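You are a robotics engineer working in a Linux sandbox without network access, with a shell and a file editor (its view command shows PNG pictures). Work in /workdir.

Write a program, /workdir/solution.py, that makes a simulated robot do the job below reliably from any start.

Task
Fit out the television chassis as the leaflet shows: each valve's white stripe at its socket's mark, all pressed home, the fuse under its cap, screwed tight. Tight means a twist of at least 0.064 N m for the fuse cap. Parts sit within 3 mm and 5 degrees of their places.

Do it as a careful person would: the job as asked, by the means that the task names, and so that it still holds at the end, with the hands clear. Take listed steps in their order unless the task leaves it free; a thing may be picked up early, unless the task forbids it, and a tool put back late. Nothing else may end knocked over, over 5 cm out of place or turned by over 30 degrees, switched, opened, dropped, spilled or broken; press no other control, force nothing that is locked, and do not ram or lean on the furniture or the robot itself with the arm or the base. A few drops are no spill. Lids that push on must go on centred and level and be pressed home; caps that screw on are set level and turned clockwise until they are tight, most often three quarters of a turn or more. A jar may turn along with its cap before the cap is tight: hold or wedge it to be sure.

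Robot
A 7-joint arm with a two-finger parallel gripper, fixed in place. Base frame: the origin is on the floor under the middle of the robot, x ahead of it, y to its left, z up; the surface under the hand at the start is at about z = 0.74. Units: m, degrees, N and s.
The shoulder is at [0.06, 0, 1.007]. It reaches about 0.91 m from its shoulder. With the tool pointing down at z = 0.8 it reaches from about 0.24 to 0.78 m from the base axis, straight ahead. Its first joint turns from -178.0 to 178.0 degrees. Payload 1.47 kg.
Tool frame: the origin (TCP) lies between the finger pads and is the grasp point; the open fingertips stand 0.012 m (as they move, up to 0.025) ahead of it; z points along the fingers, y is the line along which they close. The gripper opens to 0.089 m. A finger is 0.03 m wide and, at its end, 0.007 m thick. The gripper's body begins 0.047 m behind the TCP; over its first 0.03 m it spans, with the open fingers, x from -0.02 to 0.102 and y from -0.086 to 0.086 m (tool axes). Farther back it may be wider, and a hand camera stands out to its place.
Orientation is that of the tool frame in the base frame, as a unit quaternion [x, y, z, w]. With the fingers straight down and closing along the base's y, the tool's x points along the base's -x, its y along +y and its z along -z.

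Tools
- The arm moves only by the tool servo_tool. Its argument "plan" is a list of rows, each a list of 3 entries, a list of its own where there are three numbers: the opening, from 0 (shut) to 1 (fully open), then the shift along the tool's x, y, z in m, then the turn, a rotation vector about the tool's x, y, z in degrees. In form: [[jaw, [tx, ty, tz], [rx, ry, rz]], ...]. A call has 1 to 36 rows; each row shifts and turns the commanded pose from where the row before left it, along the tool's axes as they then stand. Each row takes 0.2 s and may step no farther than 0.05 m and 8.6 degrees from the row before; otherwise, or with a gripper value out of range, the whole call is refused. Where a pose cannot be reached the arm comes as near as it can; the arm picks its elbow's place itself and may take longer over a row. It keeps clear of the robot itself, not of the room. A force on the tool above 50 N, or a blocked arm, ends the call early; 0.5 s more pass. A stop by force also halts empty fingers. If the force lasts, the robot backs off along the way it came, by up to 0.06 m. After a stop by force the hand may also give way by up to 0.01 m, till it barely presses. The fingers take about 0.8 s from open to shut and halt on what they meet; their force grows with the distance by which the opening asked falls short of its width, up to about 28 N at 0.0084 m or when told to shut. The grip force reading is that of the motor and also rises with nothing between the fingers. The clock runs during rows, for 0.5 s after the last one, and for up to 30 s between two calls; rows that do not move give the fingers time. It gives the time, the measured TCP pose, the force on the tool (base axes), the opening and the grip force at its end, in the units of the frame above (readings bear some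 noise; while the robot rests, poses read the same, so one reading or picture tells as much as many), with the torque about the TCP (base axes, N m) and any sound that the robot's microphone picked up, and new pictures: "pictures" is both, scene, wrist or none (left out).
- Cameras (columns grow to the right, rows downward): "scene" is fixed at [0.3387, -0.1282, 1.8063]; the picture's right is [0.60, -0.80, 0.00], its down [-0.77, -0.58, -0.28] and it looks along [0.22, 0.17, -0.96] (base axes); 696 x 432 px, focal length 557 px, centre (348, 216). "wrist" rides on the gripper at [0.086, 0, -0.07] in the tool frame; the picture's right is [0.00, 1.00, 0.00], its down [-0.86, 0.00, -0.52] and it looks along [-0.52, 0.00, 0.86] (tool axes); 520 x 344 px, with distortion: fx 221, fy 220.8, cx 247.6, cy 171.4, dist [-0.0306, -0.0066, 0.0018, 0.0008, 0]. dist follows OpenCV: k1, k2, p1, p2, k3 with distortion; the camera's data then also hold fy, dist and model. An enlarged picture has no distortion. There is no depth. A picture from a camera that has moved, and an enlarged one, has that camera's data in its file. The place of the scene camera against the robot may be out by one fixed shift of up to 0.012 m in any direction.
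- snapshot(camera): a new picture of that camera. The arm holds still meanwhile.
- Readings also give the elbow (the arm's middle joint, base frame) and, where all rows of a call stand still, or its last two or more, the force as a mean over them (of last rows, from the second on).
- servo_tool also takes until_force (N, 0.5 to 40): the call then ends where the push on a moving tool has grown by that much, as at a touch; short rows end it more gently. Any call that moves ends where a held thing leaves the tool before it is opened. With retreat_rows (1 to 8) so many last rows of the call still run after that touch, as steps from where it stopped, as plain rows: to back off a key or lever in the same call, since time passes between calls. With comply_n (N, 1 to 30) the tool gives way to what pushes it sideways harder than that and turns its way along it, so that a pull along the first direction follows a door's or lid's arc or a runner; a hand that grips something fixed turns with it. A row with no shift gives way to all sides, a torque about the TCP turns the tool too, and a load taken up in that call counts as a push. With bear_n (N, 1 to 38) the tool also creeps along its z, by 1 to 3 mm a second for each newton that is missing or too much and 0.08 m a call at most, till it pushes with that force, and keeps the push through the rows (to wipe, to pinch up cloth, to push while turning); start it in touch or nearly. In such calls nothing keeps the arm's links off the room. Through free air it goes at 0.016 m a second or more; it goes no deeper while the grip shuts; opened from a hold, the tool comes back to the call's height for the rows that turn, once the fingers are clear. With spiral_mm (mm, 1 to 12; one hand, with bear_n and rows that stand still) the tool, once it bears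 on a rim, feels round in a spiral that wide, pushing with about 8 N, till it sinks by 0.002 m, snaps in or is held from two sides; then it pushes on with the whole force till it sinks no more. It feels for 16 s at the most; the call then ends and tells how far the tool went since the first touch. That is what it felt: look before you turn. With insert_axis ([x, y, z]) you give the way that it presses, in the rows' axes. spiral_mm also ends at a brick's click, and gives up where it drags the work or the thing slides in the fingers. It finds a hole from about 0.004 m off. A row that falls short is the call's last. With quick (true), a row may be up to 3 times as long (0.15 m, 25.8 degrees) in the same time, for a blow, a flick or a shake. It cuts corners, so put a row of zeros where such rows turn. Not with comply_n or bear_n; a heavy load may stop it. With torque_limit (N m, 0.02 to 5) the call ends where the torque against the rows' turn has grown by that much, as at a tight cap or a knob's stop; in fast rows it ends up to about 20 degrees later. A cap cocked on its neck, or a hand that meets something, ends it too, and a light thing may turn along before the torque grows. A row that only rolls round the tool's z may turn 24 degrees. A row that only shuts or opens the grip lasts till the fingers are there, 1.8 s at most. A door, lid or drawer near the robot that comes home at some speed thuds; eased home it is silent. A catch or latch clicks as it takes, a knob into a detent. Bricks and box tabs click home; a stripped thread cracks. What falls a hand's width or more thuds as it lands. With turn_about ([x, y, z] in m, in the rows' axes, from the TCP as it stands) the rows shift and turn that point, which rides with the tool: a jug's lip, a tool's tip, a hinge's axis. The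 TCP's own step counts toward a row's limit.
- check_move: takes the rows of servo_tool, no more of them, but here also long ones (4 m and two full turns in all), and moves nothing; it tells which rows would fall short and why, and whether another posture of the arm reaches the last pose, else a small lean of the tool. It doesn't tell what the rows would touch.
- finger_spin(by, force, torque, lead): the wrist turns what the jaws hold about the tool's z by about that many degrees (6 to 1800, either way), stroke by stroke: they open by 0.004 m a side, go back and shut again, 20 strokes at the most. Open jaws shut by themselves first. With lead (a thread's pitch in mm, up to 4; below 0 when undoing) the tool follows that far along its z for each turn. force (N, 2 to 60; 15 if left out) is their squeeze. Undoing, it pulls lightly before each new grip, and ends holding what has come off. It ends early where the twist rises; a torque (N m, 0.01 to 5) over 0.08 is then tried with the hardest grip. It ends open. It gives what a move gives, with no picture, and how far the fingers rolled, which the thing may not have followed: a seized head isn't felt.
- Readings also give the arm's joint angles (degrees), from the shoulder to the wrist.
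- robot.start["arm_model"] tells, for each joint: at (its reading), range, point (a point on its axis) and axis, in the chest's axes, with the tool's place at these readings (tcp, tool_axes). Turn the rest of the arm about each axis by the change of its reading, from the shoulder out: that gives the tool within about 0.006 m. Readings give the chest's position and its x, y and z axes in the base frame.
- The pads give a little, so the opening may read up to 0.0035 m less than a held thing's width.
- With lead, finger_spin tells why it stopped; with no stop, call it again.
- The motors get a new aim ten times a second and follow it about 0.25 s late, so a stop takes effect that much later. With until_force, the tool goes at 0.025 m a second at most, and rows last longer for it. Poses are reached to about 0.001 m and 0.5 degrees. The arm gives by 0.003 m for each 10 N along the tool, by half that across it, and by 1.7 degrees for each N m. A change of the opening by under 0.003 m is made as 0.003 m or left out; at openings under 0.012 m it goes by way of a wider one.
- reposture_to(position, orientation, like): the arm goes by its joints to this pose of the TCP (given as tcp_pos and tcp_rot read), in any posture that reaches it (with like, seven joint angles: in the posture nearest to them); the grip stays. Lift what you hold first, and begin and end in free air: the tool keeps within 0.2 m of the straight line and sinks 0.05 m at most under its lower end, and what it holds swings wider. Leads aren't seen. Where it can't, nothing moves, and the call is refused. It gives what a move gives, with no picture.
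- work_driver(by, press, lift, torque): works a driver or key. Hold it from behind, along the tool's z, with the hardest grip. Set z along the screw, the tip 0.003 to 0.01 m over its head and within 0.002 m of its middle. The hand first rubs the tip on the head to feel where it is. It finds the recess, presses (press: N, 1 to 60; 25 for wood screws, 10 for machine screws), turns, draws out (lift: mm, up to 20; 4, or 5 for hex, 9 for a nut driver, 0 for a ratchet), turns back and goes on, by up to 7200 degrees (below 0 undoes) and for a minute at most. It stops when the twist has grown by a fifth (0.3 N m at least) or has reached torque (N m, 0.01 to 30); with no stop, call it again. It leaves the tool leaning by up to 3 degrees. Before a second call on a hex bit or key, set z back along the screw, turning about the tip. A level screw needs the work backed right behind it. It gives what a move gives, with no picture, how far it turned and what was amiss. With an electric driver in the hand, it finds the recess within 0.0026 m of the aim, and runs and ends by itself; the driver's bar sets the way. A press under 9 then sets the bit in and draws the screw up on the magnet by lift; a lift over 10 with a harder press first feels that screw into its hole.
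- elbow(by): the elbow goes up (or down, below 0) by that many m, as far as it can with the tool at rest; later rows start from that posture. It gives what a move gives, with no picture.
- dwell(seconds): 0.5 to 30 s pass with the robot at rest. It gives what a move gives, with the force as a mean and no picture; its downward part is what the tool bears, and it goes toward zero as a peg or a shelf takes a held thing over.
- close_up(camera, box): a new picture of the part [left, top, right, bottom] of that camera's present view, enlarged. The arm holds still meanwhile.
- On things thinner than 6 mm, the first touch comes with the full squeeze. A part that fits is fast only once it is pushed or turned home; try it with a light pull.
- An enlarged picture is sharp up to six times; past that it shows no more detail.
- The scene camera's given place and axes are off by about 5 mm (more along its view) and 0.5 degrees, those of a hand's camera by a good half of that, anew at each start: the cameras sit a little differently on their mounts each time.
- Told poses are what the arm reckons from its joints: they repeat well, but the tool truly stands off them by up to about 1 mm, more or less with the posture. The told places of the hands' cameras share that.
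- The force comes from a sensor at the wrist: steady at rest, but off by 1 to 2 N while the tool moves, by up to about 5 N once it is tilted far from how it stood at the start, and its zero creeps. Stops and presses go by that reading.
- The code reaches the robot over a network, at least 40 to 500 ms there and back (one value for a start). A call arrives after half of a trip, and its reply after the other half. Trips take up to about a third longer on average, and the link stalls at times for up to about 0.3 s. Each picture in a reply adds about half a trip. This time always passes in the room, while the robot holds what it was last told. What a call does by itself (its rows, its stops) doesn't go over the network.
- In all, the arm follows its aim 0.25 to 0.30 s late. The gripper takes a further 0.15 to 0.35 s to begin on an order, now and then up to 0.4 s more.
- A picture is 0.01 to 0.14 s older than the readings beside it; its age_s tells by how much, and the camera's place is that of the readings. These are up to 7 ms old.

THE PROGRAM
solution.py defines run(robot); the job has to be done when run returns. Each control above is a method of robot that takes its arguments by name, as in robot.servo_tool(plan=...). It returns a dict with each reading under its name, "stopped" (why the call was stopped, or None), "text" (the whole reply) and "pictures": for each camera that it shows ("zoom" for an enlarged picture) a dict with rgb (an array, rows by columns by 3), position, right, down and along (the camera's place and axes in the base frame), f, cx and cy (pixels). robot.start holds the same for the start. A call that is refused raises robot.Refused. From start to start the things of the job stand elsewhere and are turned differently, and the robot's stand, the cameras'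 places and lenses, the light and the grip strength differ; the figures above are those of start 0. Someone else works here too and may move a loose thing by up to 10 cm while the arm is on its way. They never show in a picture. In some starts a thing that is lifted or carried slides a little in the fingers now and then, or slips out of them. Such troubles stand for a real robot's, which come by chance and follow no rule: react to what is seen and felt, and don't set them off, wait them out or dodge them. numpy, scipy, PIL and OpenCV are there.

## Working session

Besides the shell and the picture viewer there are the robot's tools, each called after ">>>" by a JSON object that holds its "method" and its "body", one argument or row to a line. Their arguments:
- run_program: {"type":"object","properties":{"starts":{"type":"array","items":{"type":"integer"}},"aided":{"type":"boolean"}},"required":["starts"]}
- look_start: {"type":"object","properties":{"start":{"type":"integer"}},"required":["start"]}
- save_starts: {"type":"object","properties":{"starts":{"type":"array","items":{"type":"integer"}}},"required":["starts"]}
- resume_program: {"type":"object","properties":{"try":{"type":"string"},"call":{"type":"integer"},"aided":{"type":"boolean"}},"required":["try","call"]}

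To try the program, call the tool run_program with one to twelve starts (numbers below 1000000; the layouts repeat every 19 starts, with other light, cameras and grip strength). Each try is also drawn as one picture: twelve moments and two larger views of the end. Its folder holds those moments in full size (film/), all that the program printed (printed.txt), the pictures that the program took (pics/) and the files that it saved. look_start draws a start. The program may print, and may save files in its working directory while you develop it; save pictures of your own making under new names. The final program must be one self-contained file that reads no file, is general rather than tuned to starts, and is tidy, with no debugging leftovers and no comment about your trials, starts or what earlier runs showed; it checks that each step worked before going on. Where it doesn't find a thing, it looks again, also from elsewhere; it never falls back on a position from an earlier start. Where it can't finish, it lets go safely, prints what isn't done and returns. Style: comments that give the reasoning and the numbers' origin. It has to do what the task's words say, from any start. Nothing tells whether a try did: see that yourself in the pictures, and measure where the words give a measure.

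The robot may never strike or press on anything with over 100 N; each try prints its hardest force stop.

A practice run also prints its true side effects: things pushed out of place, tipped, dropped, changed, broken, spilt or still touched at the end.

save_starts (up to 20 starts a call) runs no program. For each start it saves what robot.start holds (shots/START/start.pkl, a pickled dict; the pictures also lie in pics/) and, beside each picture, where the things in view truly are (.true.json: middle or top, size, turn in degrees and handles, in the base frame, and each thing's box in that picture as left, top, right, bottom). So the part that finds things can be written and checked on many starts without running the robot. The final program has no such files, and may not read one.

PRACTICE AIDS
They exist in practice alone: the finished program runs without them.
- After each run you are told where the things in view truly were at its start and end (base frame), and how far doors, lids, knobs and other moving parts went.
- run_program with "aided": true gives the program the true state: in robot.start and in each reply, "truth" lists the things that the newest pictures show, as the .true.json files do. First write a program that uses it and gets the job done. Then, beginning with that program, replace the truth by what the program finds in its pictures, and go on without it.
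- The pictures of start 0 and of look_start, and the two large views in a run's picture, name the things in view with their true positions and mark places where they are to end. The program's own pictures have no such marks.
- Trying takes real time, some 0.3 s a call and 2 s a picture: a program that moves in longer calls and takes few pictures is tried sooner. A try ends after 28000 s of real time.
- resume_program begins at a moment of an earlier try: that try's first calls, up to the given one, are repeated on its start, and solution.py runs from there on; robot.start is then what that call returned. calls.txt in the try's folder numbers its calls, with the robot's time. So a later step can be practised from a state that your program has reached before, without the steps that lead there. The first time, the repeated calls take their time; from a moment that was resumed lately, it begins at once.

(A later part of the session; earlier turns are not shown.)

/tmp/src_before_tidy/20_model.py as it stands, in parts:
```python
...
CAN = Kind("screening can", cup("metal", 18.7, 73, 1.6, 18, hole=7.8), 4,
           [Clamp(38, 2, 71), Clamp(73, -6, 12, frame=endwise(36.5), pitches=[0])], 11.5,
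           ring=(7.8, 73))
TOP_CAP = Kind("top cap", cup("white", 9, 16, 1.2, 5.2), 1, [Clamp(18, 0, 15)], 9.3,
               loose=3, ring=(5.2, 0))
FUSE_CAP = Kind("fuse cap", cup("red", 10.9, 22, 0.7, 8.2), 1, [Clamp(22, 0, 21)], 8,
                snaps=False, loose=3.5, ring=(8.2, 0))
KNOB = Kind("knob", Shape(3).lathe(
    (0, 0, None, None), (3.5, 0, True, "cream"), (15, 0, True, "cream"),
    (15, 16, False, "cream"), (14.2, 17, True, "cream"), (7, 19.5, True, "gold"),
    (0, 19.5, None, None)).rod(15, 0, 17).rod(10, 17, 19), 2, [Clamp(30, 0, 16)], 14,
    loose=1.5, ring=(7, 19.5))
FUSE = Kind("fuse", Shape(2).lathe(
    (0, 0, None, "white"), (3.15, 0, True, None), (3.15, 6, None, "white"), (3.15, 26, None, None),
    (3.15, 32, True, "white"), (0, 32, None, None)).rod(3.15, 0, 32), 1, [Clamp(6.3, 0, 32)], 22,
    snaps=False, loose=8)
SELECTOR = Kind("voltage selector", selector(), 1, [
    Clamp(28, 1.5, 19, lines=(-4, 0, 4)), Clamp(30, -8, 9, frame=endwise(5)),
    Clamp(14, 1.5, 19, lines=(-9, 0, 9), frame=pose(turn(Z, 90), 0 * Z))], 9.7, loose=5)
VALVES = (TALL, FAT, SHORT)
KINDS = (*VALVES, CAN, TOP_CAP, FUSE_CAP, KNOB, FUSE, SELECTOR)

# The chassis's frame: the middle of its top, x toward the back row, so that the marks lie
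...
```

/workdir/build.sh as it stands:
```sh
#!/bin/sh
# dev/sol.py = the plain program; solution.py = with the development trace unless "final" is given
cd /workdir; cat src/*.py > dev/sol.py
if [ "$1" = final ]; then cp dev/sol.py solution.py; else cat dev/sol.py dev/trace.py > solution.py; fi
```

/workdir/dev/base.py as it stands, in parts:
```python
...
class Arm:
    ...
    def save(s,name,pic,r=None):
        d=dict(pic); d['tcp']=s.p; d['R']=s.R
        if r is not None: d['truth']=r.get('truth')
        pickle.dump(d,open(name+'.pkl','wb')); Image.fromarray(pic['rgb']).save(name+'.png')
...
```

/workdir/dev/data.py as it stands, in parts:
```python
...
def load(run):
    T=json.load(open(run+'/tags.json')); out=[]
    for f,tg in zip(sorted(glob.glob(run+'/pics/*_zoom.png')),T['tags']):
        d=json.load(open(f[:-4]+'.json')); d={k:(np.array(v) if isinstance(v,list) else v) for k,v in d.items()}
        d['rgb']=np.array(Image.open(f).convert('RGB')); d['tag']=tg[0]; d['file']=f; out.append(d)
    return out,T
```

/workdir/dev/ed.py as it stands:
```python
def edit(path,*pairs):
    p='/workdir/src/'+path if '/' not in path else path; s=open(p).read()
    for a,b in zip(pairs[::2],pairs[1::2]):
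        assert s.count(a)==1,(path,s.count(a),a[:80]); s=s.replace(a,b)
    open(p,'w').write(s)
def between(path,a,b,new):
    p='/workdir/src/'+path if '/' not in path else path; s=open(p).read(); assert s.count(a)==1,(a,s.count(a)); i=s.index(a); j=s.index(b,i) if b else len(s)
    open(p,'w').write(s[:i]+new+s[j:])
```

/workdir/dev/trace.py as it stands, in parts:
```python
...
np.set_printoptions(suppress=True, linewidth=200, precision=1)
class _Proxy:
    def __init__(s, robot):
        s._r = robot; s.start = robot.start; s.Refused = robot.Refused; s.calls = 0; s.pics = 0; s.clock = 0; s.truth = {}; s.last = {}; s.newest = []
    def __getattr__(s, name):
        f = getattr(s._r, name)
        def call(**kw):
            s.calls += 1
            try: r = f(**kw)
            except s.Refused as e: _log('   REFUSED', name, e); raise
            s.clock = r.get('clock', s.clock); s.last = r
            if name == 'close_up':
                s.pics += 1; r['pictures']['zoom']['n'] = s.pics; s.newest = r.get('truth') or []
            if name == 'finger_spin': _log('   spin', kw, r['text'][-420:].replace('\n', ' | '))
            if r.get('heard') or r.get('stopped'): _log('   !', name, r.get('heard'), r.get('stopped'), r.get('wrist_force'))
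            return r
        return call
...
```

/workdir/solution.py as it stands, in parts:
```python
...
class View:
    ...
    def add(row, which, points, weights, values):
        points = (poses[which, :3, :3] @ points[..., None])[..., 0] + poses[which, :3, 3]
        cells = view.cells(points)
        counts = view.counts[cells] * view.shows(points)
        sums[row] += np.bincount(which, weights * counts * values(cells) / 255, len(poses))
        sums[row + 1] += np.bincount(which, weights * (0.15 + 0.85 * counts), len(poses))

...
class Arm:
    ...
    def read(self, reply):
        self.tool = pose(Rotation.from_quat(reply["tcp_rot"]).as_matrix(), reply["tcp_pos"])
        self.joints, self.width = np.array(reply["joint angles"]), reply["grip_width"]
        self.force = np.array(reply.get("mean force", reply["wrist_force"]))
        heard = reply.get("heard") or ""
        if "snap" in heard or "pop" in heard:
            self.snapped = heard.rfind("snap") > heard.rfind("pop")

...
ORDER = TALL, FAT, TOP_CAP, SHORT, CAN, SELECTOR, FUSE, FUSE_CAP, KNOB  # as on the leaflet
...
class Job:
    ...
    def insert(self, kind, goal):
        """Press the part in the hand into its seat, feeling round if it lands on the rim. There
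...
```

```bash
cd /workdir && printf '\n\n' >> src/40_bench.py && printf '\n\n' >> src/50_space.py && ./build.sh final && grep -h fixtures runs/028_start3/log.txt; python3 - <<'EOF'
import ast,re,builtins
s=open('/workdir/solution.py').read()
t=ast.parse(s)
# unused top-level names / methods
names=set()
for n in ast.walk(t):
    if isinstance(n,(ast.FunctionDef,ast.ClassDef)): names.add(n.name)
for n in t.body:
    if isinstance(n,ast.Assign):
        for x in ast.walk(n):
            if isinstance(x,ast.Name) and isinstance(x.ctx,ast.Store): names.add(x.id)
    if isinstance(n,(ast.Import,ast.ImportFrom)):
        for a in n.names: names.add(a.asname or a.name)
for n in sorted(names):
    if len(re.findall(r'\b'+re.escape(n)+r'\b',s))<2: print('unused',n)
# unused locals / args
for f in ast.walk(t):
    if isinstance(f,ast.FunctionDef):
        st={x.id for x in ast.walk(f) if isinstance(x,ast.Name) and isinstance(x.ctx,ast.Store)}|{a.arg for a in f.args.args}
        ld={x.id for x in ast.walk(f) if isinstance(x,ast.Name) and isinstance(x.ctx,ast.Load)}
        u=st-ld-{'_','self'}
        if u: print(f.name,u)
# attributes stored but never loaded
st={x.attr for x in ast.walk(t) if isinstance(x,ast.Attribute) and isinstance(x.ctx,ast.Store)}
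ld={x.attr for x in ast.walk(t) if isinstance(x,ast.Attribute) and isinstance(x.ctx,ast.Load)}
print('attrs',st-ld)
print(re.findall(r'\n\n\n\n+',s), len(s.splitlines()), repr(s[-60:]))
for m in re.finditer(r'\n# -{90,}\n# ',s): print(repr(s[m.start()-12:m.start()+3]))
EOF
grep -n -i "trial\|start \|earlier\|debug\|truth\|open(" solution.py
```

```text
  44   95   87   29 fixtures True [[600, 0, 739], [591, 75, 747], [590, 345, 761], [656, -259, 761], [566, 78, 784], [763, 102, 743]]
unused KINDS
attrs set()
[] 2593 ' done: {kind.name}")\n\n\ndef run(robot):\n    Job(robot).run()\n'
's anew."""\n\n\n# '
'or).max(0)\n\n\n# '
'n bodies])\n\n\n# '
'), axis=0)\n\n\n# '
'ault=None)\n\n\n# '
'est, costs\n\n\n# '
'eturn None\n\n\n# '
'elf.tool))\n\n\n# '
'rt=valve_)\n\n\n# '
178:        start = apply(back, points)
179:        ray = apply(back, eye) - start + 1e-12
1365:    """The arm as robot.start describes it. The third joint is kept at zero, so that upper arm
1838:        """Postures to go through, straight in the joints, from start to end; None if there is
```

```bash
cd /workdir && python3 - <<'EOF'
import sys
sys.path.insert(0,'dev')
from ed import *
edit('src/20_model.py','KINDS = (*VALVES, CAN, TOP_CAP, FUSE_CAP, KNOB, FUSE, SELECTOR)\n','')
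edit('dev/trace.py','class _Proxy:','KINDS = ORDER\nclass _Proxy:')
EOF
./build.sh final && python3 -c "
import importlib.util,time
t=time.time();s=importlib.util.spec_from_file_location('s','/workdir/solution.py');m=importlib.util.module_from_spec(s);s.loader.exec_module(m);print('ok',time.time()-t)"; rm -rf __pycache__; md5sum solution.py; df -h /workdir | tail -1
```

```text
ok 0.22424888610839844
8804d96c32f12deea9864a912cbdd9ff  solution.py
/dev/vda        252G  7.3G   74G   9% /
```

>>> {"method": "run_program", "body": {
  "starts": [100,101,102,103,104]
}}

```text
start 100: the program ran to its end; ended at 2751 s after 1594 calls; force stops 0; side effects: none; picture: runs/029_start100/film.png
truly, at the start (base frame, m): cartridge fuse middle [0.687, -0.26, 0.764], turned -90.0 degrees; short valve middle [0.496, 0.31, 0.783], turned -90.0 degrees; short valve middle [0.544, 0.43, 0.762], turned -109.0 degrees; short valve middle [0.624, 0.31, 0.783], turned -30.0 degrees; short valve middle [0.422, 0.543, 0.754], turned 122.0 degrees; tall valve middle [0.564, 0.375, 0.794], turned 47.0 degrees; tall valve middle [0.634, 0.495, 0.754], turned -109.0 degrees; fat valve middle [0.688, 0.527, 0.758], turned 53.0 degrees; screening can middle [0.562, -0.137, 0.784], turned -90.0 degrees; screening can middle [0.57, -0.284, 0.767], turned -118.0 degrees; screening can middle [0.712, -0.081, 0.767], turned 126.0 degrees; screening can middle [0.702, 0.057, 0.767], turned 129.0 degrees; valve top cap middle [0.67, -0.227, 0.756], turned 131.0 degrees; round knob middle [0.449, -0.182, 0.755], turned -123.0 degrees; round knob middle [0.537, -0.208, 0.757], turned 0.0 degrees; voltage selector middle [0.738, -0.271, 0.749], turned 70.0 degrees
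truly, at the end (base frame, m): short valve middle [0.563, -0.067, 0.819], turned -90.0 degrees; short valve middle [0.564, 0.067, 0.819], turned -89.0 degrees; short valve middle [0.564, -0.001, 0.819], turned -91.0 degrees; short valve middle [0.564, 0.135, 0.819], turned -90.0 degrees; tall valve middle [0.632, -0.067, 0.83], turned -90.0 degrees; tall valve middle [0.632, -0.001, 0.83], turned -90.0 degrees; fat valve middle [0.632, 0.085, 0.834], turned -90.0 degrees; screening can middle [0.564, 0.067, 0.821], turned -13.0 degrees; screening can middle [0.564, 0.135, 0.821], turned 63.0 degrees; screening can middle [0.564, -0.001, 0.821], turned 0.0 degrees; screening can middle [0.564, -0.067, 0.821], turned -17.0 degrees; valve top cap middle [0.632, 0.085, 0.882], turned -145.0 degrees; round knob middle [0.5, 0.015, 0.798], turned 52.0 degrees; round knob middle [0.5, -0.06, 0.798], turned 1.0 degrees; voltage selector middle [0.5, 0.135, 0.8], turned 90.0 degrees; fuse cap middle [0.511, 0.21, 0.811], turned 112.0 degrees

start 101: the program ran to its end; ended at 2859 s after 2159 calls; force stops 0; side effects: none; picture: runs/029_start101/film.png
truly, at the start (base frame, m): cartridge fuse middle [0.687, -0.26, 0.764], turned -90.0 degrees; short valve middle [0.496, 0.31, 0.783], turned -90.0 degrees; short valve middle [0.52, 0.428, 0.762], turned -110.0 degrees; short valve middle [0.624, 0.31, 0.783], turned -30.0 degrees; short valve middle [0.399, 0.427, 0.754], turned 8.0 degrees; tall valve middle [0.56, 0.31, 0.794], turned -140.0 degrees; tall valve middle [0.624, 0.38, 0.794], turned -90.0 degrees; fat valve middle [0.654, 0.473, 0.759], turned 134.0 degrees; screening can middle [0.715, -0.308, 0.759], turned 8.0 degrees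; screening can middle [0.482, -0.206, 0.767], turned 143.0 degrees; screening can middle [0.606, -0.138, 0.767], turned 136.0 degrees; screening can middle [0.705, -0.009, 0.767], turned 162.0 degrees; valve top cap middle [0.664, -0.185, 0.756], turned -50.0 degrees; round knob middle [0.513, -0.142, 0.757], turned -81.0 degrees; round knob middle [0.571, -0.297, 0.755], turned 27.0 degrees; voltage selector middle [0.489, -0.298, 0.749], turned 3.0 degrees
truly, at the end (base frame, m): short valve middle [0.564, -0.067, 0.819], turned -89.0 degrees; short valve middle [0.564, 0.135, 0.819], turned -91.0 degrees; short valve middle [0.564, -0.001, 0.819], turned -91.0 degrees; short valve middle [0.564, 0.067, 0.819], turned -90.0 degrees; tall valve middle [0.632, -0.067, 0.83], turned -90.0 degrees; tall valve middle [0.632, -0.001, 0.83], turned -90.0 degrees; fat valve middle [0.632, 0.085, 0.834], turned -90.0 degrees; screening can middle [0.564, 0.135, 0.821], turned -32.0 degrees; screening can middle [0.564, -0.001, 0.821], turned 2.0 degrees; screening can middle [0.564, 0.067, 0.821], turned 56.0 degrees; screening can middle [0.564, -0.067, 0.821], turned 1.0 degrees; valve top cap middle [0.632, 0.085, 0.882], turned -18.0 degrees; round knob middle [0.5, -0.06, 0.798], turned -119.0 degrees; round knob middle [0.5, 0.015, 0.798], turned 122.0 degrees; voltage selector middle [0.5, 0.135, 0.8], turned 90.0 degrees; fuse cap middle [0.511, 0.21, 0.811], turned 149.0 degrees

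start 102: the program ran to its end; ended at 2880 s after 1711 calls; force stops 0; side effects: none; picture: runs/029_start102/film.png
truly, at the start (base frame, m): short valve middle [0.383, 0.303, 0.754], turned -13.0 degrees; short valve middle [0.596, 0.5, 0.754], turned -100.0 degrees; short valve middle [0.624, 0.31, 0.783], turned -30.0 degrees; short valve middle [0.471, 0.431, 0.762], turned -119.0 degrees; tall valve middle [0.56, 0.31, 0.794], turned -140.0 degrees; tall valve middle [0.624, 0.38, 0.794], turned -90.0 degrees; fat valve middle [0.677, 0.434, 0.766], turned 86.0 degrees; screening can middle [0.696, -0.183, 0.767], turned -138.0 degrees; screening can middle [0.545, -0.166, 0.767], turned 112.0 degrees; screening can middle [0.701, 0.043, 0.767], turned 96.0 degrees; screening can middle [0.706, -0.094, 0.767], turned -134.0 degrees; valve top cap middle [0.746, -0.232, 0.749], turned 100.0 degrees; round knob middle [0.492, -0.137, 0.757], turned -90.0 degrees; round knob middle [0.479, -0.232, 0.757], turned -176.0 degrees; voltage selector middle [0.581, -0.256, 0.755], turned -75.0 degrees; fuse cap middle [0.489, -0.31, 0.751], turned 1.0 degrees
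truly, at the end (base frame, m): short valve middle [0.564, -0.001, 0.819], turned -90.0 degrees; short valve middle [0.564, 0.135, 0.819], turned -91.0 degrees; short valve middle [0.564, -0.067, 0.819], turned -90.0 degrees; short valve middle [0.564, 0.067, 0.819], turned -90.0 degrees; tall valve middle [0.632, -0.067, 0.83], turned -90.0 degrees; tall valve middle [0.633, -0.001, 0.83], turned -90.0 degrees; fat valve middle [0.632, 0.085, 0.834], turned -90.0 degrees; screening can middle [0.564, 0.135, 0.821], turned 46.0 degrees; screening can middle [0.564, 0.067, 0.821], turned 62.0 degrees; screening can middle [0.564, -0.067, 0.821], turned -32.0 degrees; screening can middle [0.564, -0.001, 0.821], turned 3.0 degrees; valve top cap middle [0.632, 0.085, 0.882], turned -45.0 degrees; round knob middle [0.5, -0.06, 0.798], turned -90.0 degrees; round knob middle [0.5, 0.015, 0.798], turned -153.0 degrees; voltage selector middle [0.5, 0.135, 0.8], turned 90.0 degrees; fuse cap middle [0.511, 0.21, 0.811], turned -2.0 degrees

start 103: the program ran to its end; ended at 2268 s after 1590 calls; force stops 0; side effects: none; picture: runs/029_start103/film.png
truly, at the start (base frame, m): short valve middle [0.411, 0.151, 0.754], turned 106.0 degrees; short valve middle [0.549, 0.364, 0.754], turned 84.0 degrees; short valve middle [0.624, 0.21, 0.783], turned -30.0 degrees; short valve middle [0.502, 0.359, 0.758], turned 28.0 degrees; tall valve middle [0.56, 0.21, 0.794], turned -140.0 degrees; tall valve middle [0.649, 0.35, 0.76], turned 169.0 degrees; fat valve middle [0.718, 0.372, 0.758], turned 109.0 degrees; screening can middle [0.562, -0.237, 0.784], turned -90.0 degrees; screening can middle [0.629, -0.309, 0.767], turned 53.0 degrees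; screening can middle [0.632, -0.237, 0.784], turned -90.0 degrees; screening can middle [0.697, -0.237, 0.784], turned -90.0 degrees; valve top cap middle [0.692, -0.297, 0.756], turned -90.0 degrees; round knob middle [0.492, -0.237, 0.757], turned -90.0 degrees; round knob middle [0.594, -0.4, 0.754], turned 25.0 degrees; voltage selector middle [0.687, -0.409, 0.747], turned 164.0 degrees; fuse cap middle [0.476, -0.356, 0.759], turned -26.0 degrees
truly, at the end (base frame, m): short valve middle [0.564, -0.101, 0.819], turned -90.0 degrees; short valve middle [0.564, 0.035, 0.819], turned -90.0 degrees; short valve middle [0.564, -0.167, 0.818], turned -90.0 degrees; short valve middle [0.564, -0.033, 0.819], turned -90.0 degrees; tall valve middle [0.632, -0.167, 0.83], turned -90.0 degrees; tall valve middle [0.632, -0.101, 0.83], turned -90.0 degrees; fat valve middle [0.632, -0.015, 0.834], turned -90.0 degrees; screening can middle [0.564, -0.167, 0.821], turned -47.0 degrees; screening can middle [0.564, 0.035, 0.821], turned -21.0 degrees; screening can middle [0.564, -0.101, 0.821], turned -42.0 degrees; screening can middle [0.564, -0.033, 0.821], turned -68.0 degrees; valve top cap middle [0.632, -0.015, 0.882], turned -35.0 degrees; round knob middle [0.5, -0.16, 0.798], turned -73.0 degrees; round knob middle [0.5, -0.085, 0.798], turned 110.0 degrees; voltage selector middle [0.5, 0.035, 0.8], turned -90.0 degrees; fuse cap middle [0.511, 0.11, 0.811], turned -64.0 degrees

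start 104: the program ran to its end; ended at 2475 s after 1613 calls; force stops 0; side effects: none; picture: runs/029_start104/film.png
truly, at the start (base frame, m): short valve middle [0.471, 0.37, 0.754], turned -178.0 degrees; short valve middle [0.61, 0.43, 0.783], turned -90.0 degrees; short valve middle [0.674, 0.36, 0.783], turned -30.0 degrees; short valve middle [0.391, 0.474, 0.754], turned -170.0 degrees; tall valve middle [0.61, 0.36, 0.794], turned -140.0 degrees; tall valve middle [0.68, 0.482, 0.763], turned -93.0 degrees; fat valve middle [0.767, 0.483, 0.766], turned -145.0 degrees; screening can middle [0.612, -0.087, 0.784], turned -90.0 degrees; screening can middle [0.658, -0.154, 0.767], turned 60.0 degrees; screening can middle [0.682, -0.087, 0.784], turned -90.0 degrees; screening can middle [0.762, -0.002, 0.767], turned 14.0 degrees; valve top cap middle [0.761, -0.135, 0.756], turned -14.0 degrees; round knob middle [0.542, -0.087, 0.757], turned -90.0 degrees; round knob middle [0.526, -0.14, 0.757], turned 152.0 degrees; voltage selector middle [0.631, -0.212, 0.755], turned 19.0 degrees; fuse cap middle [0.546, -0.253, 0.751], turned -2.0 degrees
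truly, at the end (base frame, m): short valve middle [0.614, 0.117, 0.819], turned -90.0 degrees; short valve middle [0.614, -0.017, 0.819], turned -90.0 degrees; short valve middle [0.614, 0.049, 0.818], turned -90.0 degrees; short valve middle [0.614, 0.185, 0.818], turned -90.0 degrees; tall valve middle [0.682, -0.017, 0.83], turned -90.0 degrees; tall valve middle [0.682, 0.049, 0.83], turned -90.0 degrees; fat valve middle [0.682, 0.135, 0.834], turned -90.0 degrees; screening can middle [0.614, -0.017, 0.821], turned -49.0 degrees; screening can middle [0.614, 0.185, 0.821], turned 34.0 degrees; screening can middle [0.614, 0.049, 0.821], turned -10.0 degrees; screening can middle [0.614, 0.117, 0.821], turned 14.0 degrees; valve top cap middle [0.682, 0.135, 0.882], turned 13.0 degrees; round knob middle [0.55, 0.065, 0.798], turned -62.0 degrees; round knob middle [0.55, -0.01, 0.798], turned 171.0 degrees; voltage selector middle [0.55, 0.185, 0.8], turned 90.0 degrees; fuse cap middle [0.561, 0.26, 0.811], turned 91.0 degrees
```

```bash
cd /workdir && for r in runs/029_start*; do echo "== $r printed: [$(cat $r/printed.txt)]"; grep -n "finger_spin" $r/calls.txt | cut -c1-260; done; head -5 runs/029_start100/calls.txt | cut -c1-250; ls runs/029_start100 runs/029_start100/film; ls runs/029_start100/pics | tail -4
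```

```text
== runs/029_start100 printed: []
1451:1451 2459.8 s finger_spin
1452:1452 2489.2 s finger_spin
1453:1453 2518.2 s finger_spin
== runs/029_start101 printed: []
2015:2015 2627.8 s finger_spin
2016:2016 2648.3 s finger_spin
2017:2017 2684.5 s finger_spin
== runs/029_start102 printed: []
1568:1568 2606.7 s finger_spin
1569:1569 2627.4 s finger_spin
1570:1570 2664.2 s finger_spin
== runs/029_start103 printed: []
1451:1451 2018.8 s finger_spin
1452:1452 2048.3 s finger_spin
1453:1453 2077.5 s finger_spin
1454:1454 2092.6 s finger_spin
== runs/029_start104 printed: []
1475:1475 2200.3 s finger_spin
1476:1476 2229.4 s finger_spin
1477:1477 2258.9 s finger_spin
1478:1478 2280.9 s finger_spin
1 3.5 s reposture_to
2 5.0 s dwell
3 5.3 s close_up
4 7.9 s reposture_to
5 9.4 s dwell
runs/029_start100:
calls.txt
film
film.png
pics
printed.txt
solution.py

runs/029_start100/film:
00_0s.png
01_74s.png
02_121s.png
03_263s.png
04_500s.png
05_683s.png
06_940s.png
07_1157s.png
08_1587s.png
09_2168s.png
10_2403s.png
11_2751s.png
996_zoom.json
996_zoom.png
999_zoom.json
999_zoom.png
```

View /workdir/runs/029_start101/film.png

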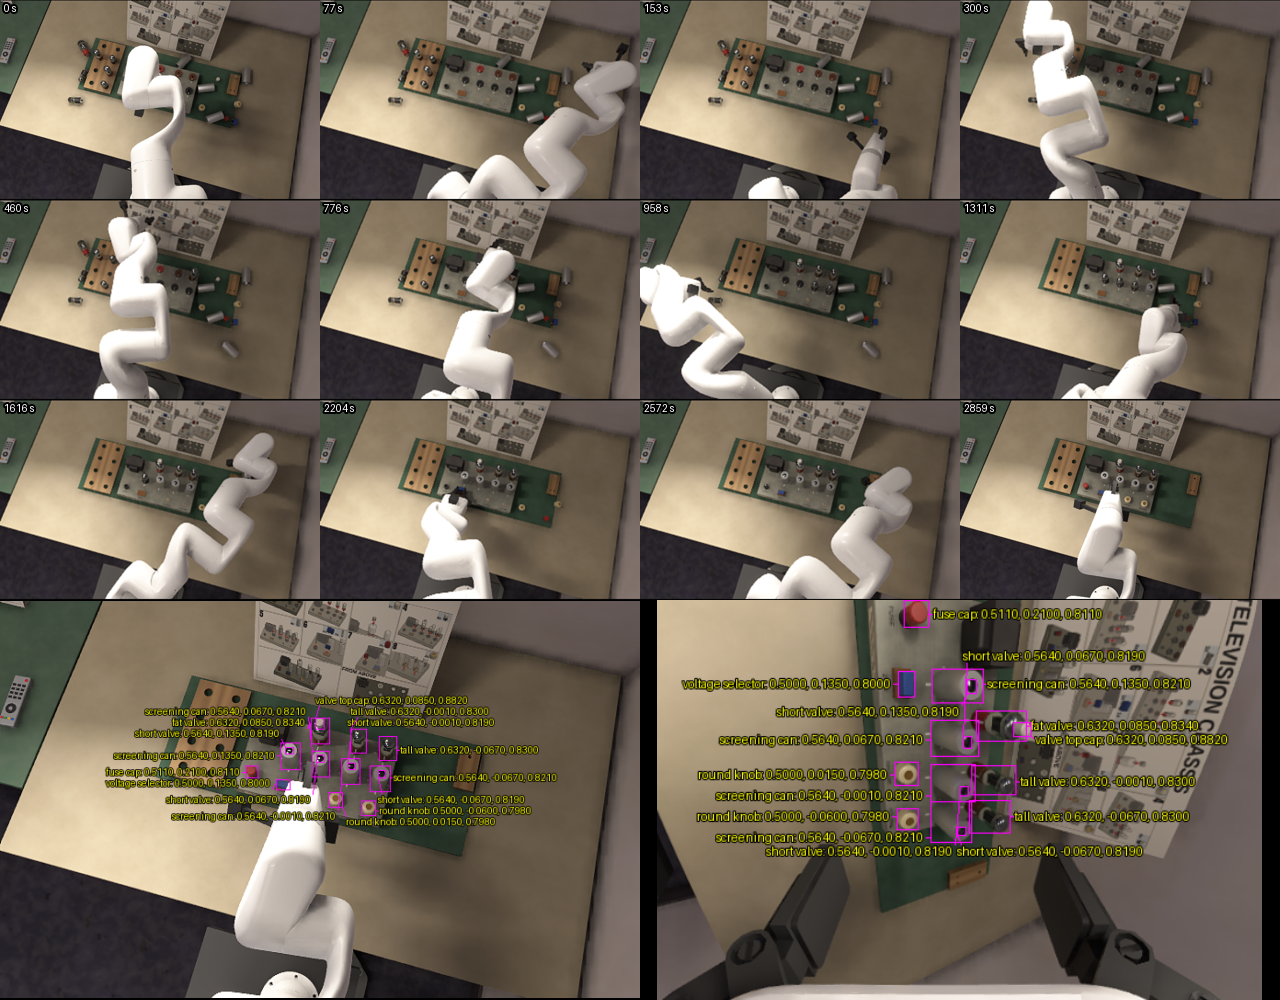

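```bash
cd /workdir && grep -h " spin " runs/028_start3/log.txt runs/028_start53/log.txt | cut -c1-560; cat runs/029_start100/pics/996_zoom.json | head -c 700; cat > dev/verify.py <<'EOF'
# contact sheet: for each run, the fuse holder just before the cap goes on, and the cap afterwards
import sys, glob, json, os, re, numpy as np
from PIL import Image, ImageDraw
OFF = {2:(0,-.1),8:(0,-.1),10:(0,-.1),15:(0,-.1),9:(.05,.05),14:(.05,-.05),16:(0,-.05),18:(.05,0)}
runs = sorted(sum((glob.glob('/workdir/runs/%s_start*' % a) for a in sys.argv[1:]), []))
sheet = Image.new('RGB', (200 * len(runs), 400))
for k, r in enumerate(runs):
    s = int(r.split('start')[1]); P = np.array([.511, .210, .808]) + [*OFF.get(s % 19, (0, 0)), 0]
    spins = [int(l.split()[0]) for l in open(r + '/calls.txt') if 'finger_spin' in l]
    c = []
    for j in glob.glob(r + '/pics/*_zoom.json'):
        d = json.load(open(j)); n = int(os.path.basename(j).split('_')[0])
        v = np.array([d['right'], d['down'], d['along']]) @ (P - d['position'])
        px = np.array([d['cx'], d['cy']]) + d['f'] * v[:2] / v[2]
        w, h = Image.open(j[:-5] + '.png').size
        if v[2] > .17 and abs(px[0] - w / 2) < w * .1 and abs(px[1] - h / 2) < h * .15 and d['f'] / v[2] * .06 > h / 2: c.append((n, j, px, d['f'] / v[2]))
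    c.sort(key=lambda x: x[0])
    before = [x for x in c if spins and x[0] < spins[-1]][-3:][:1]; after = [x for x in c if spins and x[0] > spins[-1]][:1]
    for row, x in enumerate([before, after]):
        if x:
            n, j, px, sc = x[0]; R = .025 * sc
            im = Image.open(j[:-5] + '.png').crop((int(px[0] - R), int(px[1] - R), int(px[0] + R), int(px[1] + R))).resize((200, 200))
            ImageDraw.Draw(im).text((2, 2), '%d call %d' % (s, n), fill='yellow'); sheet.paste(im, (200 * k, 200 * row))
    print(s, spins, repr(open(r + '/printed.txt').read()))
sheet.save('/tmp/verify.png')
EOF
python3 dev/verify.py 029
```

```text
1206 2099 1570  340    spin {'by': 360, 'force': 25, 'lead': 2, 'torque': 0.1} s: [0.5115, 0.2104, 0.8312] | tcp_rot: [0.965, 0.26, -0.003, -0.002] | wrist_force: [0.2, 0.2, -1.0] | mean force: [0.18, 0.2, -1.11] | ft_torque: [-0.03, 0.05, 0.01] | grip_width: 0.0328 | finger_force: 0.0 | joint angles: [20.4, 16.2, 4.7, 120.4, -1.6, 43.8, -4.2] | elbow: [0.1821, 0.0499, 1.2739] | chest position: [0.0, -0.0001, 1.0068] | chest axes: [[1.0, 0.0, 0.0], [0.0, 1.0, 0.0], [0.0, 0.0, 1.0]] | fingers rolled: 360.0 | strokes: 4
1223 2129 1571  340    spin {'by': 360, 'force': 25, 'lead': 2, 'torque': 0.1} pos: [0.5122, 0.2106, 0.8301] | tcp_rot: [0.967, 0.256, -0.01, -0.007] | wrist_force: [0.2, 0.3, -1.1] | mean force: [0.25, 0.31, -1.07] | ft_torque: [-0.05, 0.05, 0.0] | grip_width: 0.0328 | finger_force: 0.1 | joint angles: [17.0, 16.9, 8.0, 119.6, -1.8, 44.7, -3.7] | elbow: [0.187, 0.0459, 1.272] | chest position: [0.0, -0.0001, 1.0068] | chest axes: [[1.0, 0.0, 0.0], [0.0, 1.0, 0.0], [0.0, 0.0, 1.0]] | fingers rolled: 360.0 | strokes: 4
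1247 2165 1572  340    spin {'by': 360, 'force': 25, 'lead': 2, 'torque': 0.1} 0.007] | wrist_force: [0.3, 0.2, -1.0] | mean force: [0.38, 0.33, -1.05] | ft_torque: [-0.02, 0.07, 0.0] | grip_width: 0.0328 | finger_force: 0.0 | joint angles: [15.1, 17.3, 10.0, 119.3, -2.8, 45.2, -6.0] | elbow: [0.1891, 0.044, 1.271] | chest position: [0.0, -0.0001, 1.0068] | chest axes: [[1.0, 0.0, 0.0], [0.0, 1.0, 0.0], [0.0, 0.0, 1.0]] | fingers rolled: 350.0 | strokes: 5 | stopped: the twist at the wrist rose to the torque asked for
1316 2468 1404  309    spin {'by': 360, 'force': 25, 'lead': 2, 'torque': 0.1} tcp_pos: [0.5116, 0.1108, 0.8309] | tcp_rot: [0.992, 0.13, 0.0, 0.004] | wrist_force: [-0.3, -0.2, 0.3] | mean force: [-0.38, -0.28, 0.33] | ft_torque: [0.08, -0.07, -0.03] | grip_width: 0.034 | finger_force: 0.1 | joint angles: [7.2, 10.7, 6.9, 128.4, -2.7, 41.0, 1.1] | elbow: [0.164, 0.0191, 1.285] | chest position: [-0.0001, 0.0, 1.007] | chest axes: [[1.0, 0.0, 0.0], [0.0, 1.0, 0.0], [0.0, 0.0, 1.0]] | fingers rolled: 360.0 | strokes: 4
1335 2497 1405  309    spin {'by': 360, 'force': 25, 'lead': 2, 'torque': 0.1} cp_pos: [0.5119, 0.1112, 0.8289] | tcp_rot: [0.992, 0.127, 0.0, 0.008] | wrist_force: [-0.3, -0.1, 0.1] | mean force: [-0.51, -0.35, 0.17] | ft_torque: [0.06, -0.06, -0.03] | grip_width: 0.0337 | finger_force: 0.0 | joint angles: [7.5, 11.0, 6.7, 128.3, -3.4, 40.8, 2.1] | elbow: [0.165, 0.02, 1.2851] | chest position: [-0.0001, 0.0, 1.007] | chest axes: [[1.0, 0.0, 0.0], [0.0, 1.0, 0.0], [0.0, 0.0, 1.0]] | fingers rolled: 360.0 | strokes: 4
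1362 2535 1406  309    spin {'by': 360, 'force': 25, 'lead': 2, 'torque': 0.1}  0.003] | wrist_force: [-0.3, -0.5, 0.3] | mean force: [-0.45, -0.5, 0.31] | ft_torque: [0.12, -0.07, -0.03] | grip_width: 0.0328 | finger_force: 0.0 | joint angles: [7.2, 11.3, 6.8, 128.2, -2.5, 40.9, 1.9] | elbow: [0.1669, 0.02, 1.2839] | chest position: [-0.0001, 0.0, 1.007] | chest axes: [[1.0, 0.0, 0.0], [0.0, 1.0, 0.0], [0.0, 0.0, 1.0]] | fingers rolled: 341.0 | strokes: 5 | stopped: the twist at the wrist rose to the torque asked for
{"position": [0.531, 0.0125, 0.9714], "right": [-0.2013, -0.7408, -0.6408], "down": [-0.9649, 0.0375, 0.2597], "along": [-0.1683, 0.6707, -0.7224], "f": 474.9, "cx": 261.9, "cy": 349.3, "age_s": 0.121}100 [1451, 1452, 1453] ''
101 [2015, 2016, 2017] ''
102 [1568, 1569, 1570] ''
103 [1451, 1452, 1453, 1454] ''
104 [1475, 1476, 1477, 1478] ''
```

View /tmp/verify.png

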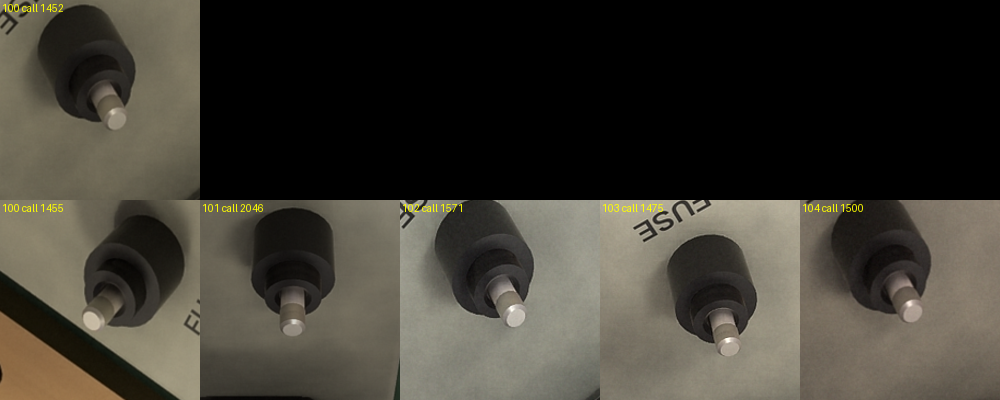

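```bash
cd /workdir && sed -i 's/before = \[x for x in c if spins and x\[0\] < spins\[-1\]\]\[-3:\]\[:1\]; after = .*/before = c[-6:][:1]; after = c[-3:][:1]/' dev/verify.py && python3 dev/verify.py 029 >/dev/null; cat runs/*/log.txt | grep " spin " | grep -o "stopped: .*" | sort | uniq -c; md5sum solution.py
```

```text
      1 stopped: it turns too hard, or the strokes slip, at about 0.38 N m
      1 stopped: it turns too hard, or the strokes slip, at about 0.41 N m
     33 stopped: the twist at the wrist rose to the torque asked for
8804d96c32f12deea9864a912cbdd9ff  solution.py
```

>>> {"method": "run_program", "body": {
  "starts": [105,106,107,108,109]
}}

```text
start 105: the program ran to its end; ended at 2577 s after 1597 calls; force stops 0; side effects: none; picture: runs/030_start105/film.png
truly, at the start (base frame, m): short valve middle [0.466, 0.167, 0.762], turned 105.0 degrees; short valve middle [0.564, 0.382, 0.754], turned 83.0 degrees; short valve middle [0.624, 0.21, 0.783], turned -30.0 degrees; short valve middle [0.491, 0.438, 0.754], turned 66.0 degrees; tall valve middle [0.56, 0.21, 0.794], turned -140.0 degrees; tall valve middle [0.648, 0.329, 0.763], turned -96.0 degrees; fat valve middle [0.743, 0.334, 0.761], turned -18.0 degrees; screening can middle [0.562, -0.237, 0.784], turned -90.0 degrees; screening can middle [0.554, -0.387, 0.767], turned -88.0 degrees; screening can middle [0.705, -0.095, 0.767], turned 155.0 degrees; screening can middle [0.697, -0.237, 0.784], turned -90.0 degrees; valve top cap middle [0.718, -0.326, 0.756], turned -139.0 degrees; round knob middle [0.656, -0.286, 0.757], turned -96.0 degrees; round knob middle [0.547, -0.288, 0.757], turned -174.0 degrees; voltage selector middle [0.588, -0.29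, 0.755], turned -110.0 degrees; fuse cap middle [0.492, -0.358, 0.759], turned 90.0 degrees
truly, at the end (base frame, m): short valve middle [0.564, -0.101, 0.819], turned -90.0 degrees; short valve middle [0.564, 0.035, 0.818], turned -89.0 degrees; short valve middle [0.564, -0.167, 0.819], turned -90.0 degrees; short valve middle [0.564, -0.033, 0.819], turned -91.0 degrees; tall valve middle [0.632, -0.167, 0.83], turned -90.0 degrees; tall valve middle [0.632, -0.101, 0.83], turned -90.0 degrees; fat valve middle [0.632, -0.015, 0.834], turned -91.0 degrees; screening can middle [0.564, -0.101, 0.821], turned -17.0 degrees; screening can middle [0.564, 0.035, 0.821], turned 7.0 degrees; screening can middle [0.564, -0.167, 0.821], turned -47.0 degrees; screening can middle [0.564, -0.033, 0.821], turned -64.0 degrees; valve top cap middle [0.632, -0.015, 0.882], turned -157.0 degrees; round knob middle [0.5, -0.085, 0.798], turned -80.0 degrees; round knob middle [0.5, -0.16, 0.798], turned -152.0 degrees; voltage selector middle [0.5, 0.035, 0.8], turned 90.0 degrees; fuse cap middle [0.511, 0.11, 0.811], turned 152.0 degrees

start 106: the program ran to its end; ended at 2940 s after 1724 calls; force stops 0; side effects: none; picture: runs/030_start106/film.png
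truly, at the start (base frame, m): cartridge fuse middle [0.687, -0.26, 0.764], turned -90.0 degrees; short valve middle [0.496, 0.31, 0.783], turned -90.0 degrees; short valve middle [0.56, 0.38, 0.783], turned -90.0 degrees; short valve middle [0.624, 0.31, 0.783], turned -30.0 degrees; short valve middle [0.503, 0.434, 0.762], turned -86.0 degrees; tall valve middle [0.56, 0.31, 0.794], turned -140.0 degrees; tall valve middle [0.66, 0.524, 0.755], turned -111.0 degrees; fat valve middle [0.71, 0.466, 0.762], turned 32.0 degrees; screening can middle [0.494, -0.165, 0.767], turned -9.0 degrees; screening can middle [0.562, -0.267, 0.767], turned 87.0 degrees; screening can middle [0.712, -0.081, 0.767], turned -139.0 degrees; screening can middle [0.709, 0.049, 0.767], turned 173.0 degrees; valve top cap middle [0.679, -0.16, 0.756], turned 37.0 degrees; round knob middle [0.733, -0.216, 0.756], turned -171.0 degrees; round knob middle [0.669, -0.309, 0.749], turned 81.0 degrees; voltage selector middle [0.663, -0.199, 0.755], turned 5.0 degrees
truly, at the end (base frame, m): short valve middle [0.564, -0.067, 0.818], turned -91.0 degrees; short valve middle [0.564, -0.001, 0.819], turned -90.0 degrees; short valve middle [0.564, 0.067, 0.819], turned -89.0 degrees; short valve middle [0.564, 0.135, 0.819], turned -89.0 degrees; tall valve middle [0.632, -0.067, 0.83], turned -90.0 degrees; tall valve middle [0.632, -0.001, 0.83], turned -90.0 degrees; fat valve middle [0.632, 0.085, 0.834], turned -90.0 degrees; screening can middle [0.564, 0.067, 0.821], turned -33.0 degrees; screening can middle [0.564, 0.135, 0.821], turned -4.0 degrees; screening can middle [0.564, -0.001, 0.821], turned 0.0 degrees; screening can middle [0.564, -0.067, 0.821], turned 42.0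 degrees; valve top cap middle [0.632, 0.085, 0.882], turned 90.0 degrees; round knob middle [0.5, 0.015, 0.798], turned 156.0 degrees; round knob middle [0.5, -0.06, 0.798], turned 167.0 degrees; voltage selector middle [0.5, 0.135, 0.8], turned 90.0 degrees; fuse cap middle [0.511, 0.21, 0.811], turned 115.0 degrees

start 107: the program ran to its end; ended at 2311 s after 1571 calls; force stops 0; side effects: none; picture: runs/030_start107/film.png
truly, at the start (base frame, m): cartridge fuse middle [0.687, -0.26, 0.764], turned -90.0 degrees; short valve middle [0.496, 0.31, 0.783], turned -90.0 degrees; short valve middle [0.584, 0.48, 0.754], turned 70.0 degrees; short valve middle [0.624, 0.31, 0.783], turned -30.0 degrees; short valve middle [0.491, 0.479, 0.754], turned -84.0 degrees; tall valve middle [0.56, 0.31, 0.794], turned -140.0 degrees; tall valve middle [0.624, 0.38, 0.794], turned -90.0 degrees; fat valve middle [0.658, 0.524, 0.759], turned -92.0 degrees; screening can middle [0.561, -0.273, 0.767], turned 97.0 degrees; screening can middle [0.846, -0.295, 0.76], turned 171.0 degrees; screening can middle [0.632, -0.137, 0.784], turned -90.0 degrees; screening can middle [0.697, -0.137, 0.784], turned -90.0 degrees; valve top cap middle [0.723, -0.211, 0.756], turned -5.0 degrees; round knob middle [0.619, -0.205, 0.757], turned -162.0 degrees; round knob middle [0.529, -0.212, 0.757], turned -74.0 degrees; voltage selector middle [0.461, -0.149, 0.755], turned -62.0 degrees
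truly, at the end (base frame, m): short valve middle [0.564, -0.067, 0.819], turned -89.0 degrees; short valve middle [0.564, 0.135, 0.819], turned -89.0 degrees; short valve middle [0.564, -0.001, 0.819], turned -91.0 degrees; short valve middle [0.564, 0.067, 0.819], turned -89.0 degrees; tall valve middle [0.632, -0.067, 0.83], turned -90.0 degrees; tall valve middle [0.632, -0.001, 0.83], turned -90.0 degrees; fat valve middle [0.632, 0.085, 0.834], turned -91.0 degrees; screening can middle [0.564, 0.067, 0.821], turned 42.0 degrees; screening can middle [0.564, 0.135, 0.821], turned 153.0 degrees; screening can middle [0.564, -0.067, 0.821], turned -44.0 degrees; screening can middle [0.564, -0.001, 0.821], turned -30.0 degrees; valve top cap middle [0.632, 0.085, 0.882], turned 31.0 degrees; round knob middle [0.5, 0.015, 0.798], turned -94.0 degrees; round knob middle [0.5, -0.06, 0.798], turned -65.0 degrees; voltage selector middle [0.5, 0.135, 0.8], turned 90.0 degrees; fuse cap middle [0.511, 0.21, 0.811], turned 178.0 degrees

start 108: the program ran to its end; ended at 2520 s after 1787 calls; force stops 0; side effects: none; picture: runs/030_start108/film.png
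truly, at the start (base frame, m): short valve middle [0.402, 0.324, 0.754], turned 27.0 degrees; short valve middle [0.515, 0.469, 0.754], turned 2.0 degrees; short valve middle [0.624, 0.31, 0.783], turned -30.0 degrees; short valve middle [0.47, 0.424, 0.762], turned -99.0 degrees; tall valve middle [0.56, 0.31, 0.794], turned -140.0 degrees; tall valve middle [0.612, 0.529, 0.755], turned -93.0 degrees; fat valve middle [0.688, 0.464, 0.76], turned 123.0 degrees; screening can middle [0.562, -0.137, 0.784], turned -90.0 degrees; screening can middle [0.335, -0.117, 0.76], turned -12.0 degrees; screening can middle [0.703, -0.077, 0.767], turned 177.0 degrees; screening can middle [0.697, -0.137, 0.784], turned -90.0 degrees; valve top cap middle [0.692, -0.197, 0.756], turned -90.0 degrees; round knob middle [0.54, -0.274, 0.757], turned 37.0 degrees; round knob middle [0.617, -0.189, 0.757], turned -26.0 degrees; voltage selector middle [0.69, -0.31, 0.749], turned 139.0 degrees; fuse cap middle [0.492, -0.277, 0.759], turned 92.0 degrees
truly, at the end (base frame, m): short valve middle [0.563, -0.001, 0.819], turned -89.0 degrees; short valve middle [0.563, 0.135, 0.818], turned -90.0 degrees; short valve middle [0.563, -0.067, 0.818], turned -90.0 degrees; short valve middle [0.564, 0.067, 0.819], turned -90.0 degrees; tall valve middle [0.632, -0.067, 0.83], turned -90.0 degrees; tall valve middle [0.632, -0.001, 0.83], turned -91.0 degrees; fat valve middle [0.631, 0.085, 0.834], turned -90.0 degrees; screening can middle [0.564, -0.067, 0.821], turned -15.0 degrees; screening can middle [0.564, 0.067, 0.821], turned -29.0 degrees; screening can middle [0.564, 0.135, 0.821], turned 45.0 degrees; screening can middle [0.564, -0.001, 0.821], turned -79.0 degrees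; valve top cap middle [0.631, 0.085, 0.882], turned -7.0 degrees; round knob middle [0.5, -0.06, 0.798], turned 48.0 degrees; round knob middle [0.5, 0.015, 0.798], turned -1.0 degrees; voltage selector middle [0.5, 0.135, 0.8], turned 90.0 degrees; fuse cap middle [0.511, 0.21, 0.811], turned 158.0 degrees

start 109: the program ran to its end; ended at 2264 s after 1625 calls; force stops 0; side effects: none; picture: runs/030_start109/film.png
truly, at the start (base frame, m): short valve middle [0.546, 0.26, 0.783], turned -90.0 degrees; short valve middle [0.598, 0.41, 0.754], turned -91.0 degrees; short valve middle [0.674, 0.26, 0.783], turned -30.0 degrees; short valve middle [0.56, 0.382, 0.762], turned 85.0 degrees; tall valve middle [0.61, 0.26, 0.794], turned -140.0 degrees; tall valve middle [0.674, 0.33, 0.794], turned -90.0 degrees; fat valve middle [0.852, 0.377, 0.759], turned -166.0 degrees; screening can middle [0.612, -0.187, 0.784], turned -90.0 degrees; screening can middle [0.588, -0.315, 0.767], turned 33.0 degrees; screening can middle [0.682, -0.187, 0.784], turned -90.0 degrees; screening can middle [0.751, -0.112, 0.767], turned -135.0 degrees; valve top cap middle [0.744, -0.223, 0.756], turned 2.0 degrees; round knob middle [0.542, -0.187, 0.757], turned -90.0 degrees; round knob middle [0.717, -0.359, 0.749], turned -58.0 degrees; voltage selector middle [0.621, -0.247, 0.755], turned -154.0 degrees; fuse cap middle [0.512, -0.282, 0.759], turned 34.0 degrees
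truly, at the end (base frame, m): short valve middle [0.614, -0.117, 0.819], turned -90.0 degrees; short valve middle [0.614, 0.085, 0.818], turned -90.0 degrees; short valve middle [0.614, -0.051, 0.818], turned -90.0 degrees; short valve middle [0.614, 0.017, 0.819], turned -89.0 degrees; tall valve middle [0.682, -0.117, 0.83], turned -90.0 degrees; tall valve middle [0.682, -0.051, 0.83], turned -89.0 degrees; fat valve middle [0.682, 0.035, 0.834], turned -89.0 degrees; screening can middle [0.614, -0.051, 0.821], turned -42.0 degrees; screening can middle [0.614, 0.085, 0.821], turned -34.0 degrees; screening can middle [0.614, 0.017, 0.821], turned -7.0 degrees; screening can middle [0.614, -0.117, 0.821], turned -43.0 degrees; valve top cap middle [0.682, 0.035, 0.882], turned 20.0 degrees; round knob middle [0.55, -0.11, 0.798], turned -84.0 degrees; round knob middle [0.55, -0.035, 0.798], turned -27.0 degrees; voltage selector middle [0.55, 0.085, 0.8], turned 90.0 degrees; fuse cap middle [0.561, 0.16, 0.811], turned -70.0 degrees
```

```bash
cd /workdir && python3 dev/verify.py 029 030
```

```text
100 [1451, 1452, 1453] ''
101 [2015, 2016, 2017] ''
102 [1568, 1569, 1570] ''
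103 [1451, 1452, 1453, 1454] ''
104 [1475, 1476, 1477, 1478] ''
105 [1458, 1459, 1460, 1461] ''
106 [1558, 1559, 1560] ''
107 [1426, 1427, 1428] ''
108 [1641, 1642, 1643] ''
109 [1485, 1486, 1487, 1488] ''
```

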